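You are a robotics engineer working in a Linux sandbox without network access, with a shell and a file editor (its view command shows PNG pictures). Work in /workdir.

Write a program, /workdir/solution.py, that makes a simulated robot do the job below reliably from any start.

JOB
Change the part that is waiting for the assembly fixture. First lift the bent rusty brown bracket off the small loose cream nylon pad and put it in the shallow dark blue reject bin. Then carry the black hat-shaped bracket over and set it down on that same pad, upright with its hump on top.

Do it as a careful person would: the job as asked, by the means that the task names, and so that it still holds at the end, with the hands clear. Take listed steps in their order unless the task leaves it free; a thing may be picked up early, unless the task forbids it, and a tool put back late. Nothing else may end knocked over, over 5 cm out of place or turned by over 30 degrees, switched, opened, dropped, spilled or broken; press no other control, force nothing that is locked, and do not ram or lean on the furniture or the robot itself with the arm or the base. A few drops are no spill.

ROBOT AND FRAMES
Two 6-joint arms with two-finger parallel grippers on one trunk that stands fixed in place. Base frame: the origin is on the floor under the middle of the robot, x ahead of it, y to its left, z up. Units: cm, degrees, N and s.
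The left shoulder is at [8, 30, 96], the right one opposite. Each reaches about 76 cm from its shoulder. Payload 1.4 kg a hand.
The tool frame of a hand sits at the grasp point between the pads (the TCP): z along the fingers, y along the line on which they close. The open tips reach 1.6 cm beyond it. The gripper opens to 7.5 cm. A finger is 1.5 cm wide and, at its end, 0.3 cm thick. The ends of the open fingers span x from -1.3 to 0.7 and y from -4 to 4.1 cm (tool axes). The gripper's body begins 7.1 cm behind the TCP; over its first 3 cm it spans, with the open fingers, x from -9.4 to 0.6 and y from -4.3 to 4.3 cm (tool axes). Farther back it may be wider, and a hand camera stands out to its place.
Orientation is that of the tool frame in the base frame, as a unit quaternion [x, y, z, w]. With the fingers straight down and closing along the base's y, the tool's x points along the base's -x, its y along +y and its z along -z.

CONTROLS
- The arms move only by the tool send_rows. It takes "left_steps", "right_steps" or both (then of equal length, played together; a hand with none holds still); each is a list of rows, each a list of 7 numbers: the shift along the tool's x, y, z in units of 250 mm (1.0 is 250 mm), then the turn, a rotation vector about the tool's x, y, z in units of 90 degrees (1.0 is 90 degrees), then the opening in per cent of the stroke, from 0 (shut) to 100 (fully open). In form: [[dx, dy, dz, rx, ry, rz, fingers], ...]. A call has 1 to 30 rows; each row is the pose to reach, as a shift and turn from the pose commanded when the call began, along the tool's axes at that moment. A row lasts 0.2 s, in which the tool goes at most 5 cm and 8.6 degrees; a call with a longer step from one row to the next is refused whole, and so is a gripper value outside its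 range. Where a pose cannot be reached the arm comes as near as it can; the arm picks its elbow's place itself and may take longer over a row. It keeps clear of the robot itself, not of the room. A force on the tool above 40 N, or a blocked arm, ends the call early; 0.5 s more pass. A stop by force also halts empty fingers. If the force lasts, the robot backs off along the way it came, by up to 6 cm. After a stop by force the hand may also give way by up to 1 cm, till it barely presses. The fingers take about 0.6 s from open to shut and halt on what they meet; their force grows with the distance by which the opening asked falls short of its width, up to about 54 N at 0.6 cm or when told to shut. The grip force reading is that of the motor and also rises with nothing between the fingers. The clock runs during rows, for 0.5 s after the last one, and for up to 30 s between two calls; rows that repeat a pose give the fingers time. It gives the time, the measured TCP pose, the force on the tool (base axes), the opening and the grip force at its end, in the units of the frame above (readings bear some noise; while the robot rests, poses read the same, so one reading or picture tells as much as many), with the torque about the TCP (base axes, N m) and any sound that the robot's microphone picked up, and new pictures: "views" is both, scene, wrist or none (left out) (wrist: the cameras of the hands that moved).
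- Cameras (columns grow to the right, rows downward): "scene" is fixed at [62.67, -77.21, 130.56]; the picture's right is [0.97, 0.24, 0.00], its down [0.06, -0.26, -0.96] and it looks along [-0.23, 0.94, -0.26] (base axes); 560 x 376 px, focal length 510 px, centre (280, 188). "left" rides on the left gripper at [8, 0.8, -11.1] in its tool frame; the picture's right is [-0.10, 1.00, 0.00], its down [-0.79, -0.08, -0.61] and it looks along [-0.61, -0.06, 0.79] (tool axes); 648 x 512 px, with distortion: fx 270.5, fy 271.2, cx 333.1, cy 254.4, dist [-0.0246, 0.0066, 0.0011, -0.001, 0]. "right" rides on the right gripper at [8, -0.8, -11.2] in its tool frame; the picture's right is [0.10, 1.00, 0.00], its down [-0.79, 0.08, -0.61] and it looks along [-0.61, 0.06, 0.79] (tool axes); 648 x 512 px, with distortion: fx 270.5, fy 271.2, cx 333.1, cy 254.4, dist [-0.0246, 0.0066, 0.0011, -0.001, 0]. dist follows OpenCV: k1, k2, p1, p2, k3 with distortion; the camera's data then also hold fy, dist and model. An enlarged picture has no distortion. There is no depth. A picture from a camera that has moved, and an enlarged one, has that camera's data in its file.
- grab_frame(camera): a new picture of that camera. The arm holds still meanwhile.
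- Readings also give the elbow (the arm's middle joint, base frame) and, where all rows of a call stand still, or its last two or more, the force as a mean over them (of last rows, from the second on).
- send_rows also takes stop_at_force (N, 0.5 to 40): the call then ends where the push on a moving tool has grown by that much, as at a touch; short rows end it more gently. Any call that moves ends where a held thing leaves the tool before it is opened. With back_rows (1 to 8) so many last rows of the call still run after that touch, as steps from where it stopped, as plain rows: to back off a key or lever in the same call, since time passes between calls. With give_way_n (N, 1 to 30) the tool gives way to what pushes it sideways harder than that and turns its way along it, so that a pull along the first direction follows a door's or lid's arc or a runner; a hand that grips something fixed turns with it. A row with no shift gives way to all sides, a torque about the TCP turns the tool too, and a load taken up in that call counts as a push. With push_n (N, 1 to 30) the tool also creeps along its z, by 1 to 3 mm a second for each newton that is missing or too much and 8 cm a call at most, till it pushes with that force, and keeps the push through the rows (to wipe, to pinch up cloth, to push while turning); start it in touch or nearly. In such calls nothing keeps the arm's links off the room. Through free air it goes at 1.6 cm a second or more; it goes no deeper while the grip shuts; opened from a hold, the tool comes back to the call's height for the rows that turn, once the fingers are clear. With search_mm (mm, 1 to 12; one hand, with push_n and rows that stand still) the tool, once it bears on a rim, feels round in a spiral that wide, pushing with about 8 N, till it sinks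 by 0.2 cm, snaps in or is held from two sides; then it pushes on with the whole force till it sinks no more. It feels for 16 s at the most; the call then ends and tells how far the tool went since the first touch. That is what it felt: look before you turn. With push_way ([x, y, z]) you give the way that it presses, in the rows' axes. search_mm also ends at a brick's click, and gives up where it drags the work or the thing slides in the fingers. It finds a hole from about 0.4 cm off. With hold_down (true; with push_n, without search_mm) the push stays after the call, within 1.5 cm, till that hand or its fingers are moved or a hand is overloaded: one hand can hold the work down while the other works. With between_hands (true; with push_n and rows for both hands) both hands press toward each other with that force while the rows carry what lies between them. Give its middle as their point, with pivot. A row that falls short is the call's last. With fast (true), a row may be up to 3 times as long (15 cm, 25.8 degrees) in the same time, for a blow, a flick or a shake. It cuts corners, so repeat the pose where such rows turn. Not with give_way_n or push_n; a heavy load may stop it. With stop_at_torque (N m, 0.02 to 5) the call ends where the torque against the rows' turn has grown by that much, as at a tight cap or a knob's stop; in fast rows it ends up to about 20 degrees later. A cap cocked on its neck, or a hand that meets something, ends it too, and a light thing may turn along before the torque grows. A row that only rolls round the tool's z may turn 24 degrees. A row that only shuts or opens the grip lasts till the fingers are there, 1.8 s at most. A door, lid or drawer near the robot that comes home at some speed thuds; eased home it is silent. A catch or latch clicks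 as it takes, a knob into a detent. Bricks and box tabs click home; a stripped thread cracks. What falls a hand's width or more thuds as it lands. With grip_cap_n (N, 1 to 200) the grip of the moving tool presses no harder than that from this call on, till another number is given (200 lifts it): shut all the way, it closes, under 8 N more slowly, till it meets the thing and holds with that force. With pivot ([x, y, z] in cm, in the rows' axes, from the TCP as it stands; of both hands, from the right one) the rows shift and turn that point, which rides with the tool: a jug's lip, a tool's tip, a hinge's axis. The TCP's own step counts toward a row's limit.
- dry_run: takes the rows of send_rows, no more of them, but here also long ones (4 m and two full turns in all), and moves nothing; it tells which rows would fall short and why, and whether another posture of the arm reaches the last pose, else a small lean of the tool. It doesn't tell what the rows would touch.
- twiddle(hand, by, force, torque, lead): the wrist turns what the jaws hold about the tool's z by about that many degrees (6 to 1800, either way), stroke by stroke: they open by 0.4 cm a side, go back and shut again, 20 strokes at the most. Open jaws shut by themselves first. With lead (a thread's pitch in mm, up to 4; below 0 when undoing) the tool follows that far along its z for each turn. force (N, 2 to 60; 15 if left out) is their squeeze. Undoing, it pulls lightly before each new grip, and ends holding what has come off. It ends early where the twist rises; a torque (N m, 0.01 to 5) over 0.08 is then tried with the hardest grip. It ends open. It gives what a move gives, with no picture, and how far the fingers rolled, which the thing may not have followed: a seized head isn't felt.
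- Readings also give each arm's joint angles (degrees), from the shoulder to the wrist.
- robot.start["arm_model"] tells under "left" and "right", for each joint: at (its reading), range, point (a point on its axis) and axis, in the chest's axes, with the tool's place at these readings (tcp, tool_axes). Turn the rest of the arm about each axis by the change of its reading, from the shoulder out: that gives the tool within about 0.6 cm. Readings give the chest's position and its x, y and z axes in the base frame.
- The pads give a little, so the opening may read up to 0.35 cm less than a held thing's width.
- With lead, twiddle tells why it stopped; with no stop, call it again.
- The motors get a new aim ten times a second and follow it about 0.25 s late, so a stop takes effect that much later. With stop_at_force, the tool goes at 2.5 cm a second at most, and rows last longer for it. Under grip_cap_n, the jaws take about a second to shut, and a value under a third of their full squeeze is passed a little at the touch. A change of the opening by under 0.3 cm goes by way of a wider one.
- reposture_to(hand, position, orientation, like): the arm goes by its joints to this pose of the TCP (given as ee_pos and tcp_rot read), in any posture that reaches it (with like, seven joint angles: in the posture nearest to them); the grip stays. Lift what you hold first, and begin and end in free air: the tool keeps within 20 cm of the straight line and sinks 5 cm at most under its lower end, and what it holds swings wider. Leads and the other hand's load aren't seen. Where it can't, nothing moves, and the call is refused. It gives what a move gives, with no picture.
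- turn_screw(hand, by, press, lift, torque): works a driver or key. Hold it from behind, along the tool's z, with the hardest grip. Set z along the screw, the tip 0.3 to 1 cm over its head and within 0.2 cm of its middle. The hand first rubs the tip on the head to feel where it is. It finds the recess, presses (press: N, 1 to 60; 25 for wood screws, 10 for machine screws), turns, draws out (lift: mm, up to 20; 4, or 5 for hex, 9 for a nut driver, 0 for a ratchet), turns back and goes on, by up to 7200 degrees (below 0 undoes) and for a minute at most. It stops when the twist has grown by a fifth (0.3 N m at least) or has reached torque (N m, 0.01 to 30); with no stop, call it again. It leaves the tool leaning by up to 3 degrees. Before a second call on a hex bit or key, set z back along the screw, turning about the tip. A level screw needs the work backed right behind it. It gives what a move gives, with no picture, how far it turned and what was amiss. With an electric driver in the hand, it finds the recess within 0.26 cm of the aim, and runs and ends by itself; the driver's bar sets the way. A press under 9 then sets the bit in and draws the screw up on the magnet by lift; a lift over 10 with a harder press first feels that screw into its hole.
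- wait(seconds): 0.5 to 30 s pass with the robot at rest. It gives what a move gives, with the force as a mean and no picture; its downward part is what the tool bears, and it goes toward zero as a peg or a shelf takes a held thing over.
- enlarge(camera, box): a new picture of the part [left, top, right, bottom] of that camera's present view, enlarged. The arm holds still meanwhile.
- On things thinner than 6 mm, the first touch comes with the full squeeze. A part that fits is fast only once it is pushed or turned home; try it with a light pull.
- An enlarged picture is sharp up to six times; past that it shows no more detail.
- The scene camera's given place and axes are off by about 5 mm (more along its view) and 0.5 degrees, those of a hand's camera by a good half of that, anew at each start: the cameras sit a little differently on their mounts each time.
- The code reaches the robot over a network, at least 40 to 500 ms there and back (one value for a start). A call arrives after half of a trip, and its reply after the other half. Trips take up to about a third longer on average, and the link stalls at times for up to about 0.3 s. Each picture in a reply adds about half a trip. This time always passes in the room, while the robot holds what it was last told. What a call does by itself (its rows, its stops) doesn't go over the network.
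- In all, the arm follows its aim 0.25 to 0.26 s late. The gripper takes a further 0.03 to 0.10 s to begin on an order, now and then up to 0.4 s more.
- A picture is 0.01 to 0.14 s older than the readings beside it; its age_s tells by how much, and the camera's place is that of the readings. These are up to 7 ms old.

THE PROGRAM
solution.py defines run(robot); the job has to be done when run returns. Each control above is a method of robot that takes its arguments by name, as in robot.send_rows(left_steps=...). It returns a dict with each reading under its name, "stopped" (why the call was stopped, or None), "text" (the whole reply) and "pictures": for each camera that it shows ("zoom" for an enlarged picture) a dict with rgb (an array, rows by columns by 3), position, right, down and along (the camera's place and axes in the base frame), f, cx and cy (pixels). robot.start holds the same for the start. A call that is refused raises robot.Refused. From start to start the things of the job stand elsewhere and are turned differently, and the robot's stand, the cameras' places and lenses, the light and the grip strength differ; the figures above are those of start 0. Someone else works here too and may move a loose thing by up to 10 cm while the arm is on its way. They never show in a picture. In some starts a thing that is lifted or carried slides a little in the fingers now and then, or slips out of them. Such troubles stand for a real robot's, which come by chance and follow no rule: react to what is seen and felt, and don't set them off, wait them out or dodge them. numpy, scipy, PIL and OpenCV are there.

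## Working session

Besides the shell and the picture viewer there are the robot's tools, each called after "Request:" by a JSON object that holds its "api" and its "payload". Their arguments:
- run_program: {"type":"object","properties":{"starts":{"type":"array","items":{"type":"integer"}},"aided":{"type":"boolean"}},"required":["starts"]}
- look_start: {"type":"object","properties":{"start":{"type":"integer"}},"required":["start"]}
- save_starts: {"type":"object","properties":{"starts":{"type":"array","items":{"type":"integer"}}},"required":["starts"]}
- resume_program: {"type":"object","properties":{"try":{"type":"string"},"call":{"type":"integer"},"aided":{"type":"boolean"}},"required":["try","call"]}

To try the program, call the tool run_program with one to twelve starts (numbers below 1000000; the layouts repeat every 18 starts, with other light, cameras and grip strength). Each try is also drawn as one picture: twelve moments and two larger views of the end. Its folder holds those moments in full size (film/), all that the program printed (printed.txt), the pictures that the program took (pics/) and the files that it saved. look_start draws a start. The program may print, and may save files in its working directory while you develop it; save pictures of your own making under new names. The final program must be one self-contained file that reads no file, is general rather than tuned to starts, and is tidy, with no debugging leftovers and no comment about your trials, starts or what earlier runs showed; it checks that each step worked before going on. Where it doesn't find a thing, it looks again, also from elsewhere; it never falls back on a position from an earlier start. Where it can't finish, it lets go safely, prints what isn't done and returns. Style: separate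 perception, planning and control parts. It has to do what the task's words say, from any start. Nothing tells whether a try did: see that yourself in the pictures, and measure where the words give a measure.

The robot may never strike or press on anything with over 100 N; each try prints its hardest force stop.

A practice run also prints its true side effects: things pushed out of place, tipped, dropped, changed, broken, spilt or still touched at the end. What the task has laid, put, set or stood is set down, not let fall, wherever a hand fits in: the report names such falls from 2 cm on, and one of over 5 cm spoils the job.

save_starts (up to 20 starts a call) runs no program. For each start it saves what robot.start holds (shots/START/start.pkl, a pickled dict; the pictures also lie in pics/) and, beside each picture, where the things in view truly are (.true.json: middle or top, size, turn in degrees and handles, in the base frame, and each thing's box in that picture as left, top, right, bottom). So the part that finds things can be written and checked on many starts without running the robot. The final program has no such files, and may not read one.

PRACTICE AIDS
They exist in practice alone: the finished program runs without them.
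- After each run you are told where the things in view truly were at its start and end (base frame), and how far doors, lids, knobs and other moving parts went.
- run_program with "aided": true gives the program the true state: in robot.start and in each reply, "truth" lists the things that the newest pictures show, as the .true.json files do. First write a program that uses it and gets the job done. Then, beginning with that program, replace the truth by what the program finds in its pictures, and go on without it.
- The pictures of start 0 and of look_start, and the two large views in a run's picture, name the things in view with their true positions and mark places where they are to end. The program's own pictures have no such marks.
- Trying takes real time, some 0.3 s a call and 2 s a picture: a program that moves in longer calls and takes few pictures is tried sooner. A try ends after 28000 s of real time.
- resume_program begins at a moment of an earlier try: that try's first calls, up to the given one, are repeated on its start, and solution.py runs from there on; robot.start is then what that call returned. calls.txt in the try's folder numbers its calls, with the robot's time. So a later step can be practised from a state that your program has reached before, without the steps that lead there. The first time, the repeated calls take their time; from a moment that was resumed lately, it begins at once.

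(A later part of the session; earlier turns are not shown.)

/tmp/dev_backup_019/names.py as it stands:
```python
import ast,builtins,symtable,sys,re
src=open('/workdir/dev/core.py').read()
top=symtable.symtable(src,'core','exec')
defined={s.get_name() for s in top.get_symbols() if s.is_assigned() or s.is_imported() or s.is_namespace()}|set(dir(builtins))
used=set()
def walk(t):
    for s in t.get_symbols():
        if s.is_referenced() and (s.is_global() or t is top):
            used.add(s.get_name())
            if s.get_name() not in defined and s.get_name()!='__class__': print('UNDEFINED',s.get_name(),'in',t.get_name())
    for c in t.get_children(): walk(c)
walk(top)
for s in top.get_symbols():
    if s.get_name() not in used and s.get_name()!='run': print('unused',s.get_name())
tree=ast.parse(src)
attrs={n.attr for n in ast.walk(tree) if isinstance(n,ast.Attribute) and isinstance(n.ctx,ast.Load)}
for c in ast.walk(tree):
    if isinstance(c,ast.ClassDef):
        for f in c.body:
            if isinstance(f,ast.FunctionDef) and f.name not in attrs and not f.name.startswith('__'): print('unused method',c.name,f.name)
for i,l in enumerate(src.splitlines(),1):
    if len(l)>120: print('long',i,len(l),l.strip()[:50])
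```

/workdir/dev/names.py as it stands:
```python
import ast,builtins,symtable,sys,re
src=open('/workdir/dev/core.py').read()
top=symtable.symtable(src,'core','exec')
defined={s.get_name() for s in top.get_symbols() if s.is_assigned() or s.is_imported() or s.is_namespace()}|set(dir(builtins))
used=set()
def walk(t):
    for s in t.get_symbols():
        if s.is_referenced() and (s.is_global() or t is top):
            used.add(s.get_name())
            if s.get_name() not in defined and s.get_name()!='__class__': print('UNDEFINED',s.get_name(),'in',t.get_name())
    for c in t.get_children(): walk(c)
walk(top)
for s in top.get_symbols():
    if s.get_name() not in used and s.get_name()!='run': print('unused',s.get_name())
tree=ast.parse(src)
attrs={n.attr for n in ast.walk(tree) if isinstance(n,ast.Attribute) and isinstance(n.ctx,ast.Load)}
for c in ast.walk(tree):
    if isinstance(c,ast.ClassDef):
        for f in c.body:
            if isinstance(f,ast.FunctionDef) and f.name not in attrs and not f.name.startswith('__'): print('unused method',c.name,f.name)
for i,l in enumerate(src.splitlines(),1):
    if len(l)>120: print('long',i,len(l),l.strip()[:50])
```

View /workdir/dev/t.png

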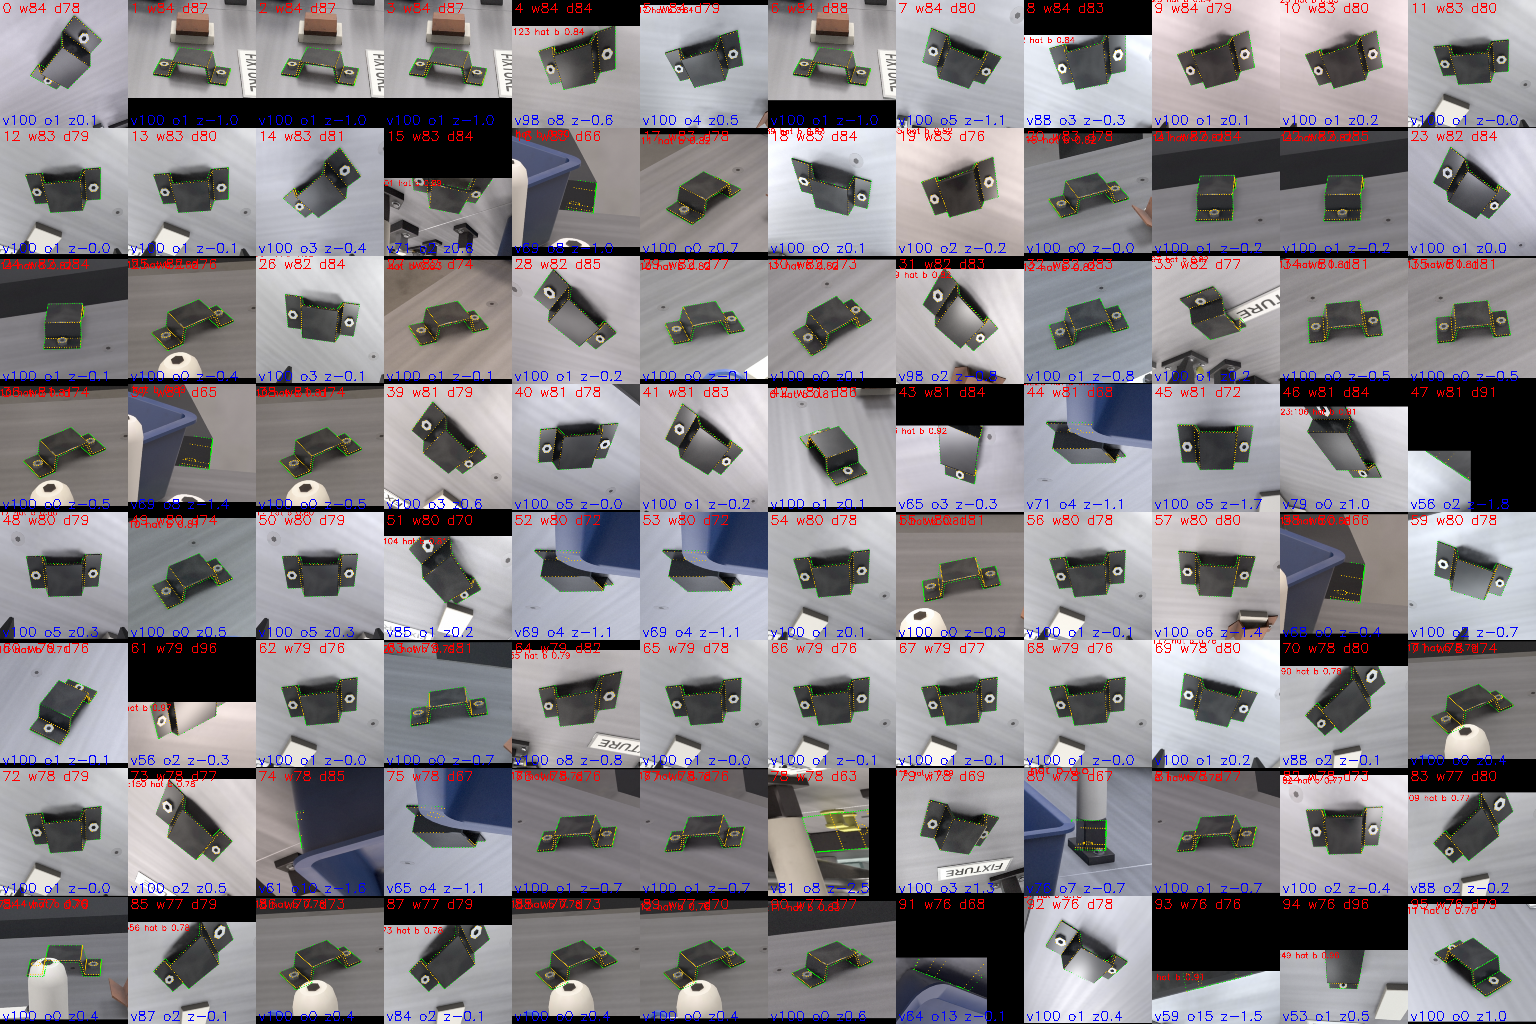

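```bash
cd /workdir && ls dev && wc -l dev/p*.py && cat dev/build.sh
```

```text
A.png
B.png
C.png
D.png
base.py
build.sh
cal.py
cal2.py
cal3.py
cal4.py
cal5.py
core.py
draw.py
ed.py
exp.py
exp_grip.py
falls.py
holds.py
holds2.py
hooks.py
hue.pkl
key.sh
lg.sh
losses.py
m0.png
m1.png
mont.py
names.py
p1_geometry.py
p2_fit.py
p3_search.py
p4_state.py
p5_plan.py
p6_control.py
p7_job.py
pics.py
shapefit.py
show.py
sum.sh
t.png
t1.py
t10.py
t11.py
t12.py
t13.py
t14.py
t15.py
t16.py
t17.py
t18.py
t19.py
t2.py
t20.py
t21.py
t22.py
t3.py
t4.py
t5.py
t6.py
t7.py
t8.py
t9.py
tile.py
tri.py
util.py
z.png
  229 dev/p1_geometry.py
  151 dev/p2_fit.py
  172 dev/p3_search.py
  232 dev/p4_state.py
  399 dev/p5_plan.py
  195 dev/p6_control.py
  329 dev/p7_job.py
    6 dev/pics.py
 1713 total
cd /workdir; cat dev/p[1-9]_*.py > dev/core.py
if [ "$1" = final ]; then cp dev/core.py solution.py; else cat dev/core.py dev/hooks.py > solution.py; fi
python3 dev/names.py; python3 -c "import solution"; rm -rf __pycache__
```

```bash
cd /workdir && cat dev/p1_geometry.py dev/p2_fit.py
```

```text
"""Swap the part on the nylon pad: rusty bracket into the reject bin, hat bracket onto the pad.

The file has five parts: geometry and models, perception, planning, control and the job.
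Lengths are in cm and angles in degrees; a pose is a 4 x 4 matrix, in the base frame unless named otherwise.
"""
from collections import namedtuple
from copy import copy
from functools import lru_cache
from itertools import product

import cv2
import numpy as np
from scipy.spatial import ConvexHull
from scipy.spatial.transform import Rotation

# ======================================================================================
# Geometry and models
# ======================================================================================

TABLE_Z = 90.0
STROKE = 7.5
BRACKET_WIDTH, BRACKET_HEIGHT, SHEET = 4.36, 2.2, 0.25
PAD_LENGTH, PAD_WIDTH, PAD_HEIGHT = 6.0, 4.6, 1.4
BIN_LENGTH, BIN_WIDTH, BIN_HEIGHT = 33.0, 21.0, 10.0
BIN_FLOOR, BIN_LIP, BIN_TAPER = 0.3, 0.83, 1.25
CAMERA_PLACE = (8.0, 0.0, -11.1)
FINGER_TIP = ((0.6, 0.0, 1.6), (-0.7, 0.0, 1.6))
UP = np.array([0.0, 0.0, 1.0])
SIDES = ("left", "right")


def unit(v):
    return v / np.maximum(np.linalg.norm(v, axis=-1, keepdims=True), 1e-9)


def pose(rotation, position):
    result = np.eye(4)
    result[:3, :3], result[:3, 3] = rotation, position
    return result


def shift(x=0.0, y=0.0, z=0.0):
    return pose(np.eye(3), (x, y, z))


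def turn(axis, angle):
    return pose(Rotation.from_euler(axis, angle, degrees=True).as_matrix(), 0)


def raised(frame, height):
    return shift(z=height) @ frame


def inverse(frame):
    return np.linalg.inv(frame)


def apply(frame, points):
    """Points (n x 3) moved by one pose or by each of a stack of poses."""
    return np.asarray(points) @ np.swapaxes(frame[..., :3, :3], -1, -2) + frame[..., None, :3, 3]


def offset(start, end):
    """The shift and the rotation vector, in base axes, that lead from one pose to another."""
    spin = Rotation.from_matrix(end[:3, :3] @ start[:3, :3].T).as_rotvec(degrees=True)
    return np.concatenate([end[:3, 3] - start[:3, 3], spin])


def displaced(start, by):
    spin = Rotation.from_rotvec(by[3:], degrees=True).as_matrix()
    return pose(spin @ start[:3, :3], start[:3, 3] + by[:3])


def swung(frame, start, end, about):
    """The pose turned about a point by the least turn that takes one direction to another."""
    spin = Rotation.from_quat([*np.cross(unit(start), unit(end)), 1 + unit(start) @ unit(end)]).as_matrix()
    return pose(spin, about - spin @ about) @ frame


def separation(a, b):
    """Distance and angle between two poses."""
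    between = offset(a, b)
    return np.linalg.norm(between[:3]), np.linalg.norm(between[3:])


def level_distance(a, b):
    return np.linalg.norm(a[..., :2, 3] - b[..., :2, 3], axis=-1)


def tilt(frame):
    return np.degrees(np.arccos(np.clip(frame[..., 2, 2], -1, 1)))


class Shape:
    """A rigid body made of convex solids, with points along its edges.

    Blunt edges show only where they form the outline. `face` is the solid whose outline stands out
    in a picture, if that is not the body itself. A plain shape has its edges far apart.
    """

    def __init__(self, solids, edges=(), spacing=0.3, blunt=(), face=None, plain=False):
        self.solids = [np.asarray(solid, float) for solid in solids]
        self.corners = np.concatenate(self.solids)
        self.radius = np.linalg.norm(self.corners, axis=1).max()
        self.face, self.plain = face or self, plain
        hulls = [np.unique(ConvexHull(solid).equations.round(5), axis=0) for solid in self.solids]
        most = max(len(planes) for planes in hulls)
        self.planes = np.array([np.resize(planes, (most, 4)) for planes in hulls])
        points, tangents, sharp = [], [], []
        for index, (a, b) in enumerate(np.asarray([*edges, *blunt], float)):
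            count = max(1, round(np.linalg.norm(b - a) / spacing))
            points += [a + (b - a) * (k + 0.5) / count for k in range(count)]
            tangents += [unit(b - a)] * count
            sharp += [index < len(edges)] * count
        self.points, self.tangents, self.sharp = np.array(points), np.array(tangents), np.array(sharp)

    def plane_heights(self, points):
        flat = self.planes.reshape(-1, 4)
        return (points @ flat[:, :3].T + flat[:, 3]).reshape(points.shape[:-1] + self.planes.shape[:2])

    def distance(self, points):
        """A lower bound on the distance of each point from the body; negative inside it."""
        return self.plane_heights(points).max(-1).min(-1)

    def blocks(self, eye, points):
        """Whether the line from the eye to each point passes through the body."""
        first, last = self.plane_heights(eye) + 0.015, self.plane_heights(points) + 0.015
        drop = np.where(first == last, 1e-9, first - last)
        enter = np.where(drop > 0, first / drop, 0).max(-1)
        leave = np.where(drop < 0, first / drop, 1).min(-1)
        return (np.maximum(enter, 0) < np.minimum(leave, 1)).any(-1)


def loop(corners):
    return list(zip(corners, np.roll(corners, 1, axis=0)))


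def box(xs, ys, zs):
    return list(product(xs, ys, zs))


def rounded(half_x, half_y, z, radius=0.0):
    """The corners of a level rectangle, rounded off if a radius is given."""
    arc = np.radians([0, 30, 60, 90] if radius else [0])
    quarter = np.column_stack([half_x + radius * (np.cos(arc) - 1), half_y + radius * (np.sin(arc) - 1),
                               np.full(len(arc), z)])
    return np.concatenate([quarter, quarter[::-1] * (-1, 1, 1), quarter * (-1, -1, 1), quarter[::-1] * (1, -1, 1)])


def bracket_shape(raised, nuts):
    """Sheet folded to a hat: x along it, y across, z to the hump.

    The tip of the +x flange is bent up by `raised`; `nuts` are the x of its weld nuts.
    """
    low, high = (SHEET - BRACKET_HEIGHT) / 2, 0.955
    middle = np.array([(-4.5, low), (-2.52, low), (-2.06, high), (2.06, high), (2.52, low), (4.5, low + raised)])
    normals = unit(np.diff(middle, axis=0)) @ [[0, 1], [-1, 0]]
    before, after = normals[[0, 0, 1, 2, 3, 4]], normals[[0, 1, 2, 3, 4, 4]]
    mitre = (before + after) / (1 + (before * after).sum(1, keepdims=True)) * SHEET / 2
    profile = np.concatenate([middle + mitre, (middle - mitre)[::-1]])
    ends = [np.insert(profile, 1, y, axis=1) for y in (BRACKET_WIDTH / 2, -BRACKET_WIDTH / 2)]
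    solids = [[end[i] for end in ends for i in (k, k + 1, 10 - k, 11 - k)] for k in range(5)]
    edges = loop(ends[0]) + loop(ends[1]) + list(zip(*ends))
    for x in nuts:
        base = np.array([(x + 0.63 * np.cos(a), 0.63 * np.sin(a), low) for a in np.radians(range(0, 360, 60))])
        top = base + (0, 0, 0.52)
        solids.append([*base, *top])
        edges += loop(top)
    return Shape(solids, edges)


def pad_shape():
    """A block with its long side along x; its top is what stands out."""
    top = rounded(PAD_LENGTH / 2 - 0.03, PAD_WIDTH / 2 - 0.03, PAD_HEIGHT / 2 - 0.07)
    sole = rounded(PAD_LENGTH / 2 - 0.03, PAD_WIDTH / 2 - 0.03, -PAD_HEIGHT / 2)
    face = Shape([[*(top + (0, 0, 0.016)), *(top - (0, 0, 0.016))]])
    return Shape([[*top, *sole]], loop(top) + loop(sole) + list(zip(top, sole)), 0.2, face=face)


def bin_walls(outer, top):
    """The four walls of the tub, up to a height above its middle, where they stand out by `outer`."""
    foot = -BIN_HEIGHT / 2
    rings = [rounded(BIN_WIDTH / 2 + wider, BIN_LENGTH / 2 + wider, z)
             for wider, z in ((outer, top), (-0.3, top), (-BIN_TAPER - 0.1, foot), (-BIN_TAPER - 0.15, foot))]
    return [[ring[corner] for ring in rings for corner in (k - 1, k)] for k in range(4)]


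def bin_shape():
    """A tapered tub with a lip round its rim; its long side lies along y."""
    def ring(wider, z, radius):
        return rounded(BIN_WIDTH / 2 + wider, BIN_LENGTH / 2 + wider, z, radius)
    rim, under = ring(BIN_LIP, 4.66, 2.0), ring(BIN_LIP, 4.3, 2.0)
    neck, sole = ring(0.0, 4.3, 1.0), ring(-BIN_TAPER, -BIN_HEIGHT / 2, 1.0)
    mouth, floor = ring(-0.3, 4.65, 1.0), ring(-1.4, -4.6, 0.0)
    outside = loop(rim) + loop(under) + loop(sole) + list(zip(neck, sole))
    inside = loop(mouth) + loop(floor) + list(zip(floor, ring(-0.5, 4.0, 0.0)))
    return Shape(bin_walls(-0.25, 4.3), inside, 1.0, outside, Shape([[*rim, *under], [*neck, *sole]]), plain=True)


def mirrored(points, gap):
    """Points of one finger, with y counted outward from its pad, placed on both fingers."""
    return [(np.asarray(points, float) + (0, gap / 2, 0)) * (1, sign, 1) for sign in (1, -1)]


def finger_shape(gap, margin=0.0):
    """Both fingers in the tool frame, thickened by `margin`; the edges are their outline in the hand camera."""
    def section(near, far, thickness, z):
        return [(near + margin, -margin, z), (near + margin, thickness + margin, z),
                (far - margin, 0.7 * thickness + margin, z), (far - margin, -margin, z)]
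    tip, knee = section(0.6, -0.68, 0.2, 1.6 + margin), section(0.78, -2.8, 0.64, -1.34)
    root, base = section(0.79, -4.6, 2.03, -4.7), section(0.6, -6.0, 2.4, -7.1)
    edges = [(tip[0], tip[1]), (tip[0], tip[3]), (tip[1], knee[1]), (tip[3], knee[3]), (knee[1], root[1])]
    solids = [solid for part in (tip + knee, knee + root, root + base) for solid in mirrored(part, gap)]
    return Shape(solids, [], 0.12, np.concatenate(mirrored(edges, gap)))


@lru_cache
def hand_points(gap):
    """Points over the outside of a hand, in the tool frame: fingers, slide, barrel and camera."""
    def line(a, b, count):
        return list(np.linspace(a, b, count))
    finger = (line((0.6, 0.2, 1.6), (0.8, 0.65, -1.3), 3) + line((0.8, 1.1, -2.4), (0.8, 2.0, -4.7), 3)
              + line((-0.7, 0.2, 1.6), (-4.6, 1.2, -4.7), 5) + line((0.8, 2.45, -6.0), (-9.0, 2.45, -6.0), 7)
              + line((0.8, 2.45, -7.4), (-9.0, 2.45, -7.4), 7) + [(0.6, -0.3, 1.6), (-0.7, -0.3, 1.6)])
    slide = (line((0.6, -4.3, -8.0), (0.6, 4.3, -8.0), 5) + line((0.6, -4.3, -10.0), (0.6, 4.3, -10.0), 5)
             + box((-9.4, -4.4), (-4.3, 4.3), (-7.1, -10.0)))
    barrel = [(2.9 * np.cos(a) - 4.4, 2.9 * np.sin(a), z) for a in np.radians(range(0, 360, 60)) for z in (-13, -17)]
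    camera = box((7.2, 9.9), (-1.9, 1.9), (-10.6, -13.2)) + box((1.5, 3, 4.5, 6), (-0.9, 0.9), [-11.6])
    return np.concatenate([*mirrored(finger, gap), slide, barrel, camera])


# ======================================================================================
# Perception
# ======================================================================================

Sighting = namedtuple("Sighting", "pose support seen detail", defaults=(0.0, 0.0, 0.0))
CERTAIN, CLEAR, PLAUSIBLE = 0.8, 0.68, 0.5


def shown(found, support=PLAUSIBLE, seen=0.3):
    return found.support > support and found.seen > seen


def near(found, poses):
    return any(level_distance(found.pose, other) < 4 for other in poses)


class View:
    """An undistorted picture together with its camera."""

    def __init__(self, picture, frame=None, blur=0.9):
        self.focal = np.array([picture["f"], picture.get("fy", picture["f"])], float)
        self.centre = np.array([picture["cx"], picture["cy"]], float) - 0.5
        rgb = np.ascontiguousarray(picture["rgb"], np.float32)
        if "dist" in picture:
            lens = np.diag([*self.focal, 1.0])
            lens[:2, 2] = self.centre
            rgb = cv2.undistort(rgb, lens, np.asarray(picture["dist"], float))
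        self.rgb = cv2.GaussianBlur(rgb, (0, 0), blur)
        self.size = np.array(rgb.shape[1::-1])
        self.frame = camera_frame(picture) if frame is None else frame

    @property
    def eye(self):
        return self.frame[:3, 3]

    def project(self, points):
        local = (np.asarray(points) - self.eye) @ self.frame[:3, :3]
        return local[..., :2] / np.maximum(local[..., 2:], 0.5) * self.focal + self.centre

    def ray(self, pixel):
        """Direction through a pixel, scaled to a depth of one."""
        return self.frame[:3, :3] @ np.append((np.asarray(pixel) - self.centre) / self.focal, 1)

    def depth(self, point):
        return max((point - self.eye) @ self.frame[:3, 2], 0.5)

    def scale(self, point):
        """Pixels per cm at a point."""
        return self.focal[0] / self.depth(point)

    def shows(self, pixels, border=2):
        return ((pixels >= border) & (pixels < self.size - 1 - border)).all(-1)

    def colours(self, pixels):
        return cv2.remap(self.rgb, pixels.astype(np.float32), None, cv2.INTER_LINEAR,
                         borderMode=cv2.BORDER_REPLICATE)

    def facing(self, point, scale, half):
        """A small square view from the same eye straight at a point, with `scale` pixels per cm there."""
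        sight = point - self.eye
        frame, focal = swung(self.frame, self.frame[:3, 2], sight, self.eye), scale * np.linalg.norm(sight)
        rays = np.dstack(np.meshgrid(np.arange(-half, half + 1), np.arange(-half, half + 1), focal))
        soft = copy(self)
        soft.rgb = cv2.GaussianBlur(self.rgb, (0, 0), np.clip(0.4 * self.focal[0] / focal - 0.4, 0.1, 5))
        rgb = soft.colours(self.project(apply(frame, rays)))
        return View({"rgb": rgb, "f": focal, "cx": half + 0.5, "cy": half + 0.5}, frame, 0.7)


def camera_frame(picture):
    axes = np.column_stack([picture["right"], picture["down"], picture["along"]])
    return pose(Rotation.from_matrix(axes).as_matrix(), picture["position"])


def visible_edges(view, shape, frame, blockers=(), border=2):
    """The edge points that a view shows: places, pixels, picture normals and which lie on the outline.

    On the outline the normal points into the body.
    """
    eye = apply(inverse(frame), [view.eye])[0]
    keep = ~shape.blocks(eye, shape.points)
    points = apply(frame, shape.points)
    keep &= view.shows(view.project(points), border)
    for other, place in blockers:
        local = apply(inverse(place), np.vstack([view.eye, points]))
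        keep &= ~other.blocks(local[0], local[1:])
    local, tangents, points = shape.points[keep], shape.tangents[keep], points[keep]
    aside = unit(np.cross(tangents, local - eye))
    ahead, behind = (shape.face.blocks(eye, eye + 4 * (local + step * aside - eye)) for step in (0.06, -0.005))
    back, fore = (shape.face.blocks(eye, eye + 4 * (local + step * aside - eye)) for step in (-0.06, 0.005))
    aside[back & ~fore] *= -1
    pixels = view.project(points)
    along = unit(view.project(points + 0.05 * tangents @ frame[:3, :3].T) - pixels)
    inward = view.project(points + 0.05 * aside @ frame[:3, :3].T) - pixels
    normals = unit(inward - along * (inward * along).sum(1, keepdims=True))
    outline = (ahead & ~behind) | (back & ~fore)
    shown = outline | shape.sharp[keep]
    return points[shown], pixels[shown], normals[shown], outline[shown]


def edge_candidates(view, pixels, normals, outline, reach, cue):
    """Along each normal: where the picture has edges (pixels from the point) and how marked they are (0 to 1)."""
    steps = np.arange(-reach - 2, reach + 3.0)
    lines = pixels[:, None] + normals[:, None] * steps[:, None]
    along = (normals[:, ::-1] * (1, -1))[:, None]
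    colour = np.mean([view.colours(lines + k * along) for k in (-3, -1.5, 0, 1.5, 3)], axis=0)
    change = (colour[:, 2:] - colour[:, :-2]) / 2
    size = np.linalg.norm(change, axis=-1)
    before, here, after = size[:, :-2], size[:, 1:-1], size[:, 2:]
    peak = (here > before) & (here >= after)
    places = steps[2:-2] + peak * (after - before) / np.maximum(2 * (2 * here - before - after), 1e-6)
    relative = (change / (colour[:, 1:-1] + 25))[:, 1:-1]
    contrast = relative.mean(-1) ** 2 + 16 * relative.var(-1)
    strength = peak * contrast / (contrast + 0.03 ** 2)
    likeness = cue(colour[outline])
    strength[outline] *= np.clip(0.3 + 2.5 * (likeness[:, 4:] - likeness[:, :-4]), 0.15, 1)
    return places, strength


def fit_edges(view, shape, guess, spread, cue, blockers=(), slack=0.25):
    """Refine a pose until the model's edges lie on the picture's.

    `spread` is how far each of the six coordinates may stray from the guess and `slack` how far (cm)
    an edge may be from where the guess puts it. The sighting tells which share of the outline
    is in view (seen), which share of that has an edge under it (support), and the same of all edges (detail).
    """
    frame, stiffness = guess, np.diag(1 / np.square(np.asarray(spread, float)))
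    scale = view.scale(guess[:3, 3])
    finest = max(0.8, 0.025 * scale)
    for blur in np.geomspace(max(slack * scale, 2.0), finest, 7):
        points, pixels, normals, outline = visible_edges(view, shape, frame, blockers)
        if outline.sum() < 8:
            return Sighting(guess)
        places, strength = edge_candidates(view, pixels, normals, outline, int(3 * blur + 2), cue)
        slopes = np.stack([((view.project(points + 0.01 * axis) - pixels) * normals).sum(1) / 0.01
                           for axis in np.eye(3)], axis=1)
        slopes = np.hstack([slopes, np.radians(np.cross(points - frame[:3, 3], slopes))])
        strayed, step = offset(guess, frame), np.zeros(6)
        shares = np.where(outline, 1.0, 0.5 if shape.plain else 0.5 * finest / blur)
        for _ in range(6):
            weights = strength * np.exp(-0.5 * ((places - (slopes @ step)[:, None]) / blur) ** 2)
            total = weights.sum(1)
            targets = (weights * places).sum(1) / np.maximum(total, 1e-9)
            trust = total / (total + 0.3) * shares / blur ** 2
            step = np.linalg.solve((slopes.T * trust) @ slopes + stiffness,
                                   (slopes.T * trust) @ targets - stiffness @ strayed)
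        frame = displaced(frame, step)
    matched = (strength * (np.abs(places - (slopes @ step)[:, None]) < 1.8 * finest)).max(1)
    whole = visible_edges(view, shape, frame, border=-np.inf)[3].sum()
    return Sighting(frame, matched[outline].mean(), outline.sum() / max(whole, 1), matched.mean())
```

```bash
cd /workdir && cat dev/p3_search.py dev/p4_state.py
```

```text
def rustiness(rgb):
    return 10 * (rgb[..., 0] - rgb[..., 1]) / (rgb[..., 0] + rgb[..., 1] + 20)


def blueness(rgb):
    return 8 * (rgb[..., 2] - rgb[..., 0]) / (rgb[..., 2] + rgb[..., 0] + 20)


def darkness(rgb):
    return -2.5 * np.log(rgb.max(-1) + 10)


def creaminess(rgb):
    return 2.5 * np.log(rgb[..., 1] + 10) + 12 * (rgb[..., 1] - rgb[..., 2]) / (rgb[..., 1] + rgb[..., 2] + 20)


# A kind of thing: its cue is the measure of colour that sets it off from the table, its rests are the
# ways it can lie, it looks the same again after a turn by its period, its proof is the support
# that a sighting needs to tell it from the things round it, and its hue is the least value of its cue.
Kind = namedtuple("Kind", "name shape cue rests period proof hue", defaults=((0,), 180, CLEAR, -np.inf))
BRACKET_RESTS = (0, 180, 90, -90)
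RUSTY = Kind("rusty bracket", bracket_shape(1.1, [-3.6]), rustiness, BRACKET_RESTS, 360, proof=0.63, hue=1.1)
HAT = Kind("hat bracket", bracket_shape(0.0, [-3.6, 3.6]), darkness, BRACKET_RESTS, proof=CERTAIN)
PAD = Kind("pad", pad_shape(), creaminess, proof=CERTAIN)
BIN = Kind("reject bin", bin_shape(), blueness, proof=PLAUSIBLE)
BIN_WALLS = Shape(bin_walls(BIN_LIP, BIN_HEIGHT / 2))
PALM = Shape([box((-12, 1.2), (-7, 7), (-5, -20))])


def lowest(kind, frame):
    return apply(frame, kind.shape.corners)[..., 2].min(-1)


def resting(kind, frame, height=TABLE_Z):
    """The pose raised or lowered until the thing touches a level surface."""
    return raised(frame, height - lowest(kind, frame))


def levelled(kind, frame, within):
    """The pose set exactly on the nearest of the thing's rests, if that is no more than `within` away."""
    up = max((frame[:3, :3] @ turn("x", rest)[2, :3] for rest in kind.rests), key=lambda axis: axis[2])
    return swung(frame, up, UP, frame[:3, 3]) if up[2] > np.cos(np.radians(within)) else frame


def likely_spots(view, kind, area, count, blockers=()):
    """The points of an area of the table where a patch of the thing's colour and size stands out most."""
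    radius, height = kind.shape.radius, -lowest(kind, np.eye(4))
    grid = area + (0, 0, height + 0.4)
    grid = grid[view.shows(view.project(grid), 4)]
    for other, place in blockers:
        local = apply(inverse(place), np.vstack([view.eye, grid]))
        grid = grid[~other.blocks(local[0], local[1:])]
    if not len(grid):
        return []
    circle = np.array([(np.cos(a), np.sin(a), 0) for a in np.radians(range(0, 360, 20))])
    rise = (unit((grid - view.eye) * (1, 1, 0)) @ circle.T)[..., None] * (0, 0, height)
    inner = kind.cue(view.colours(view.project(grid[:, None] + 0.25 * radius * circle)))
    outer = kind.cue(view.colours(view.project(grid[:, None] + 1.2 * radius * circle + rise)))
    score = np.clip(inner - np.percentile(outer, 65, axis=1)[:, None], -0.5, 2).mean(1)
    spots = []
    while len(spots) < count and score.max() > 0.25:
        spots.append(grid[score.argmax()])
        score[np.linalg.norm(grid - spots[-1], axis=1) < 1.1 * radius] = 0
    return spots


def match_outlines(view, kind, guesses, reach, blockers=()):
    """Swing each guess up to `reach` (cm) about the eye, and nearer or farther, to where its outline matches best.

    Gives (score, pose) for each, the best first. A match counts for less if only some sides have an edge.
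    """
    middle, scale = guesses[0][:3, 3], 30 / kind.shape.radius
    slide = int(reach * scale) + 1
    patch = view.facing(middle, scale, slide + 50)
    down, across = np.gradient(kind.cue(patch.rgb))
    strength, direction = np.tanh(np.hypot(across, down) / 0.12), np.arctan2(down, across)
    responses = np.array([strength * np.maximum(np.cos(direction - k * np.pi / 8), 0) ** 6 for k in range(16)])
    windows = np.lib.stride_tricks.sliding_window_view(responses, (2 * slide + 1,) * 2, axis=(1, 2))
    stretches = np.exp(np.arange(-2, 3) * min(0.4 * reach / patch.depth(middle), 0.07))

    def scores(pixels, ways):
        cells = np.clip(np.rint(pixels).astype(int) - slide, 0, windows.shape[1] - 1)
        quarters = [part.mean(0) for part in np.array_split(windows[ways, cells[:, 1], cells[:, 0]], 4)]
        return np.mean(quarters, axis=0) - 0.7 * np.std(quarters, axis=0)

    matches = []
    for guess in guesses:
        points, pixels, normals, outline = visible_edges(patch, kind.shape, guess, blockers)
        ways = np.rint(np.arctan2(normals[:, 1], normals[:, 0]) * 8 / np.pi).astype(int) % 16
        used = sorted(np.flatnonzero(outline & view.shows(view.project(points))), key=ways.__getitem__)
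        if len(used) < 8:
            continue
        table = np.array([scores(patch.centre + (pixels[used] - patch.centre) / stretch, ways[used])
                          for stretch in stretches])
        size, row, column = np.unravel_index(table.argmax(), table.shape)
        farther = shift(*(middle - view.eye) * (stretches[size] - 1)) @ guess
        toward = patch.ray(patch.centre + (column - slide, row - slide))
        matches.append((table.max(), swung(farther, middle - view.eye, toward, view.eye)))
    return sorted(matches, key=lambda match: -match[0])


def best_of(sightings):
    return max(sightings, key=lambda sighting: sighting.support + sighting.detail + min(sighting.seen, 0.5))


def best_fit(view, kind, guesses, reach, spread, blockers=(), tries=3):
    """The best supported sighting that any of the guesses leads to."""
    starts = [start for _, start in match_outlines(view, kind, guesses, reach, blockers)[:tries]]
    return best_of(fit_edges(view, kind.shape, start, spread, kind.cue, blockers, 0.045 * kind.shape.radius)
                   for start in [guesses[0], *starts])


def lying_at(kind, spot, step, rests):
    """Poses of a thing at a spot of the table: on each of the given rests, turned in steps."""
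    attitudes = [turn("x", rest) for rest in rests]
    if kind is RUSTY and 0 in rests:
        attitudes.append(turn("y", -10))
    return [resting(kind, shift(*spot) @ turn("z", yaw) @ attitude)
            for attitude in attitudes for yaw in range(0, kind.period, step)]


def ranked_spots(view, kind, area, rests, blockers=()):
    """Likely spots in a wide picture, ordered by how well the thing's outline matches there."""
    ranked = []
    for spot in likely_spots(view, kind, area, 20, blockers):
        matches = match_outlines(view, kind, lying_at(kind, spot, 20, rests), 0.7 * kind.shape.radius)
        if matches:
            score, frame = matches[0]
            sight = frame[:3, 3] - view.eye
            ranked.append((score, view.eye + sight * (resting(kind, frame)[2, 3] - view.eye[2]) / sight[2]))
    spots = []
    for _, spot in sorted(ranked, key=lambda item: -item[0]):
        if all(np.linalg.norm(spot - other) > 0.5 * kind.shape.radius for other in spots):
            spots.append(spot)
    return spots


def identify(view, kind, spot, rests, blockers=()):
    """Find how a thing lies near a spot, on one of the given rests."""
    sway = 10 if len(kind.rests) > 1 else 1
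    spread, sightings = (1, 1, 1, sway, sway, 10), []
    for rest in rests:
        found = best_fit(view, kind, lying_at(kind, spot, 10, [rest]), 0.6 * kind.shape.radius, spread, blockers, 6)
        sightings += [found, track(view, kind, found.pose, 0.5, blockers, sway)]
    return best_of(sightings)


def track(view, kind, guess, reach, blockers=(), sway=5):
    """Find a thing that lies about as guessed, up to `reach` away."""
    lean = min(np.degrees(0.7 * reach / view.depth(guess[:3, 3])), 10)
    turns = [(0, 0, 0), (0, 0, -6), (0, 0, 6), (lean, 0, 0), (-lean, 0, 0), (0, lean, 0), (0, -lean, 0)]
    guesses = [displaced(guess, np.array((0, 0, 0, *angles))) for angles in turns]
    return best_fit(view, kind, guesses, reach, (1, 1, 1, sway, sway, 6), blockers)


def colour_match(view, kind, frame, blockers):
    """How well (0 to 1) that which lies just inside a thing's outline has its colour."""
    _, pixels, normals, outline = visible_edges(view, kind.shape, frame, blockers)
    inside = (pixels + 0.4 * view.scale(frame[:3, 3]) * normals)[None, outline]
    return np.clip(1 + np.median(kind.cue(view.colours(inside))) - kind.hue, 0, 1) if outline.any() else 0.0


def finger_offset(view, gap):
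    """Where a view in the tool frame shows the fingers, against where they should be; None if unclear."""
    fingers = Kind("fingers", finger_shape(gap), darkness)
    matches = match_outlines(view, fingers, [np.eye(4)], 0.6)
    starts = [shift(*start[:3, 3] + view.frame[:3, 2] * far) for _, start in matches for far in (0, -0.3, 0.3)]
    found = best_of(fit_edges(view, fingers.shape, start, (0.3, 0.3, 0.3, 0.05, 0.05, 0.05), darkness, slack=0.4)
                    for start in [np.eye(4), *starts])
    return found.pose if found.support > 0.5 else None


class Tool:
    """Where a hand is: its readings, corrected by what its camera has shown of their error.

    The error is a drift in position and a twist that stays with the arm while the wrist rolls.
    """

    def __init__(self, start, side):
        model = start["arm_model"][side]
        self.side, self.roll_sense = side, np.sign(np.dot(model["axis"][-1], model["tool_axes"][2]))
        self.twist, self.drift = np.eye(4), np.eye(4)
        self.held, self.grip, self.roll = None, None, 0.0
        self.read(start)

    def read(self, reply):
        rotation = Rotation.from_quat(reply[f"{self.side}_tcp_rot"]).as_matrix()
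        self.reading = pose(rotation, reply[f"{self.side}_ee_pos"])
        self.gap = reply[f"{self.side}_finger_gap"]
        roll = self.roll_sense * reply[f"{self.side}_joint angles"][-1]
        self.twist = turn("z", self.roll - roll) @ self.twist @ turn("z", roll - self.roll)
        self.roll = roll

    @property
    def frame(self):
        return self.drift @ self.reading @ self.twist

    @property
    def load(self):
        """The pose of the held thing; the grip is the tool's pose in that thing's frame."""
        return self.frame @ inverse(self.grip)

    def as_read(self, frames):
        return inverse(self.drift) @ frames @ inverse(self.twist)

    def align(self, seen, known):
        """Correct the hand's pose by a thing seen from it; gives the thing's pose, or None if they don't agree.

        A difference too large for an error of the readings means that the thing has slid. Then only its slope
        and its height tell about the hand.
        """
        relative = inverse(self.frame) @ seen
        upright = swung(self.frame, seen[:3, :3] @ known[2, :3], UP, self.frame[:3, 3])
        slid = raised(upright, known[2, 3] - (upright @ relative)[2, 3])
        for frame, most in ((known @ inverse(relative), (2.5, 10)), (slid, (3.2, 14))):
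            if np.less(separation(self.reading, frame), most).all():
                self.twist = pose(self.reading[:3, :3].T @ frame[:3, :3], 0)
                self.drift = shift(*(frame - self.reading)[:3, 3])
                return frame @ relative
        return None


class Camera:
    """The scene camera, and what it shares with those on the hands."""

    def __init__(self, robot, name):
        self.robot, self.name = robot, name
        self.wide = View(robot.start["pictures"][name])
        self.place = self.wide.frame

    @property
    def frame(self):
        return self.place

    def blockers(self):
        return []

    def view(self, picture):
        return View(picture, self.frame)

    def grab(self):
        return self.view(self.robot.grab_frame(camera=self.name)["pictures"][self.name])

    def zoom(self, point, radius):
        """An enlarged view of what lies within a radius of a point."""
        self.wide.frame = self.frame
        size = self.wide.size
        extent = size * np.clip(2 * radius * self.wide.scale(point) / size.mean(), 1 / 6, 0.95)
        corner = np.clip(self.wide.project(point) - extent / 2, 0, size - extent)
        reply = self.robot.enlarge(camera=self.name, box=[int(v) for v in (*corner, *(corner + extent))])
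        return self.view(reply["pictures"]["zoom"])


class HandCamera(Camera):
    """A camera on a hand; it learns how it sits on its mount from where it sees the fingers."""

    SLIDES = ((0, 0), (0.25, 0.5), (0.5, 0), (0.9, 0.4), (0.6, 1.0), (1.1, 1.3))
    SWIVELS = (0, -9, 9, -18, 18)

    def __init__(self, robot, tool):
        super().__init__(robot, tool.side)
        self.tool = tool
        self.mount = inverse(tool.reading) @ self.place
        self.offsets = []

    @property
    def frame(self):
        error = np.median(self.offsets, axis=0) if self.offsets else np.zeros(3)
        return self.tool.frame @ shift(*-error) @ self.mount

    def blockers(self):
        tool = self.tool
        hand = [(finger_shape(tool.gap, 0.12), tool.frame), (PALM, tool.frame)]
        return hand + [(tool.held.shape, tool.load)] if tool.held else hand

    def view(self, picture):
        self.tool.reading = camera_frame(picture) @ inverse(self.mount)
        fingers_free = not self.tool.held and self.tool.gap > 5.7 and self.tool.frame[2, 3] > TABLE_Z + 3.8
        if fingers_free and "dist" not in picture:
            found = finger_offset(View(picture, self.mount), self.tool.gap)
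            if found is not None:
                self.offsets.append(found[:3, 3])
        if self.tool.held:
            self.regauge(View(picture, inverse(self.tool.frame) @ self.frame))
        return super().view(picture)

    def regauge(self, view):
        """Measure, by a view in the tool frame, how the held thing sits; a slide has to fit clearly better."""
        kind, before = self.tool.held, inverse(self.tool.grip)
        fingers = [(finger_shape(self.tool.gap, 0.12), np.eye(4))]

        def fit(start, sway, slack):
            return fit_edges(view, kind.shape, start, (1, 1, 1, sway, sway, sway), kind.cue, fingers, slack)

        found = fit(before, 5, 0.05)
        for swivel, (x, z) in product(self.SWIVELS, self.SLIDES):
            if found.detail > 0.72:
                break
            slid = fit(displaced(before, np.array((x, 0, z, 0, swivel, 0))), 0.1, 0.25)
            if slid.detail > found.detail + 0.08:
                found = fit(slid.pose, 5, 0.05)
        if min(found.detail, found.seen) > PLAUSIBLE:
            self.tool.grip = inverse(found.pose)


def box_distance(local, half):
    """Distance of points from a box round the origin; negative inside it."""
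    beyond = np.array([np.abs(local[..., axis]) - size for axis, size in enumerate(half)])
    return np.sqrt(np.square(np.maximum(beyond, 0)).sum(0)) + np.minimum(beyond.max(0), 0)


class Bench:
    """Where the things were last seen. The fixture begins at x = back, a little behind the pad."""

    DEPTH = 22.0
    FIXTURE_TOP = TABLE_Z + 17

    def __init__(self):
        self.poses = {}
        self.handled, self.fallen = set(), {RUSTY: False, HAT: False}
        self.back = None

    def local(self, kind, points):
        return apply(inverse(self.poses[kind]), points)

    def bin_outline(self, points):
        """Level distance of points from the bin's mouth; negative inside it."""
        return box_distance(self.local(BIN, points)[..., :2], np.array([BIN_WIDTH, BIN_LENGTH]) / 2 - 1.2) - 1.2

    def over_bin(self, frame):
        return BIN in self.poses and self.bin_outline([frame[:3, 3]])[0] < 0

    def in_bin(self, frame):
        return self.over_bin(frame) and frame[2, 3] < TABLE_Z + BIN_HEIGHT - 3

    def area(self, kind):
        """The points of the table where a thing could be."""
        xs = np.arange(26.0, 82) if self.back is None else np.arange(self.back - self.DEPTH - 2, self.back + 4)
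        grid = np.array(box(xs, np.arange(-62.0, 72), [TABLE_Z]))
        return grid[self.bin_outline(grid) > 0] if kind in (HAT, PAD) else grid

    def rests(self, kind):
        """The ways a thing may lie: upright, until the robot has had it in hand."""
        return kind.rests if kind in self.handled else kind.rests[:1]

    def blockers(self, *but):
        return [(BIN_WALLS if kind is BIN else kind.shape, frame) for kind, frame in self.poses.items()
                if kind not in but]

    def grounded(self, kind, frame, within):
        """The pose levelled and set on the surface that bears the thing there."""
        frame, surface = levelled(kind, frame, within), TABLE_Z
        if kind in (RUSTY, HAT) and self.in_bin(frame):
            surface += BIN_FLOOR
        elif kind in (RUSTY, HAT) and PAD in self.poses and np.abs(frame[2, :3]).max() > 0.9999:
            surface += PAD_HEIGHT * (level_distance(frame, self.poses[PAD]) < 2.7)
        return resting(kind, frame, surface)

    def distance(self, kind, points):
        """Distance of points from a thing; from the bin, that from its walls and the space under its lip."""
        if kind is not BIN:
            low, high = kind.shape.corners.min(0), kind.shape.corners.max(0)
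            return box_distance(self.local(kind, points) - (low + high) / 2, (high - low) / 2)
        outline, above = self.bin_outline(points), points[..., 2] - TABLE_Z - BIN_HEIGHT
        beside = np.maximum(outline - BIN_LIP, BIN_TAPER * np.minimum(above, 0) / BIN_HEIGHT - 0.4 - outline)
        return np.hypot(np.maximum(beside, 0), np.maximum(above, 0)) + np.minimum(np.maximum(beside, above), 0)

    def fixture_distance(self, points):
        """Distance of points from the fixture, which leaves some room round each small thing."""
        room = np.maximum(self.back - points[..., 0], points[..., 2] - self.FIXTURE_TOP)
        for kind, frame in self.poses.items():
            if kind is not BIN and not self.in_bin(frame):
                room = np.maximum(room, -box_distance(points[..., :2] - frame[:2, 3], np.array([8, 12])))
        return room


def search(camera, bench, kind):
    """Look for a thing in all that a camera sees of the table.

    A sighting counts for less if it is of only part of the thing or of the wrong colour.
    """
    view, best, rests, area = camera.grab(), Sighting(None), bench.rests(kind), bench.area(kind)
    blockers = camera.blockers() + bench.blockers(kind, PAD)

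    def in_area(point):
        return np.linalg.norm((area - point)[:, :2], axis=1).min() < 4

    for spot in list(filter(in_area, ranked_spots(view, kind, area, rests, blockers)))[:5]:
        close = camera.zoom(spot, 1.8 * kind.shape.radius)
        found = identify(close, kind, spot, rests, blockers)
        support = found.support * min(0.4 + 0.75 * found.seen, 1) * colour_match(close, kind, found.pose, blockers)
        if support > best.support and in_area(found.pose[:3, 3]) and abs(lowest(kind, found.pose) - TABLE_Z) < 3.5:
            best = found._replace(support=support)
        if best.support > CERTAIN:
            break
    return best


def pad_under(rusty):
    """Where the pad is while the rusty bracket sits astride it."""
    yaw = np.degrees(np.arctan2(rusty[1, 0], rusty[0, 0]))
    return resting(PAD, shift(*rusty[:3, 3]) @ turn("z", yaw) @ shift(x=0.2) @ turn("z", 90))
```

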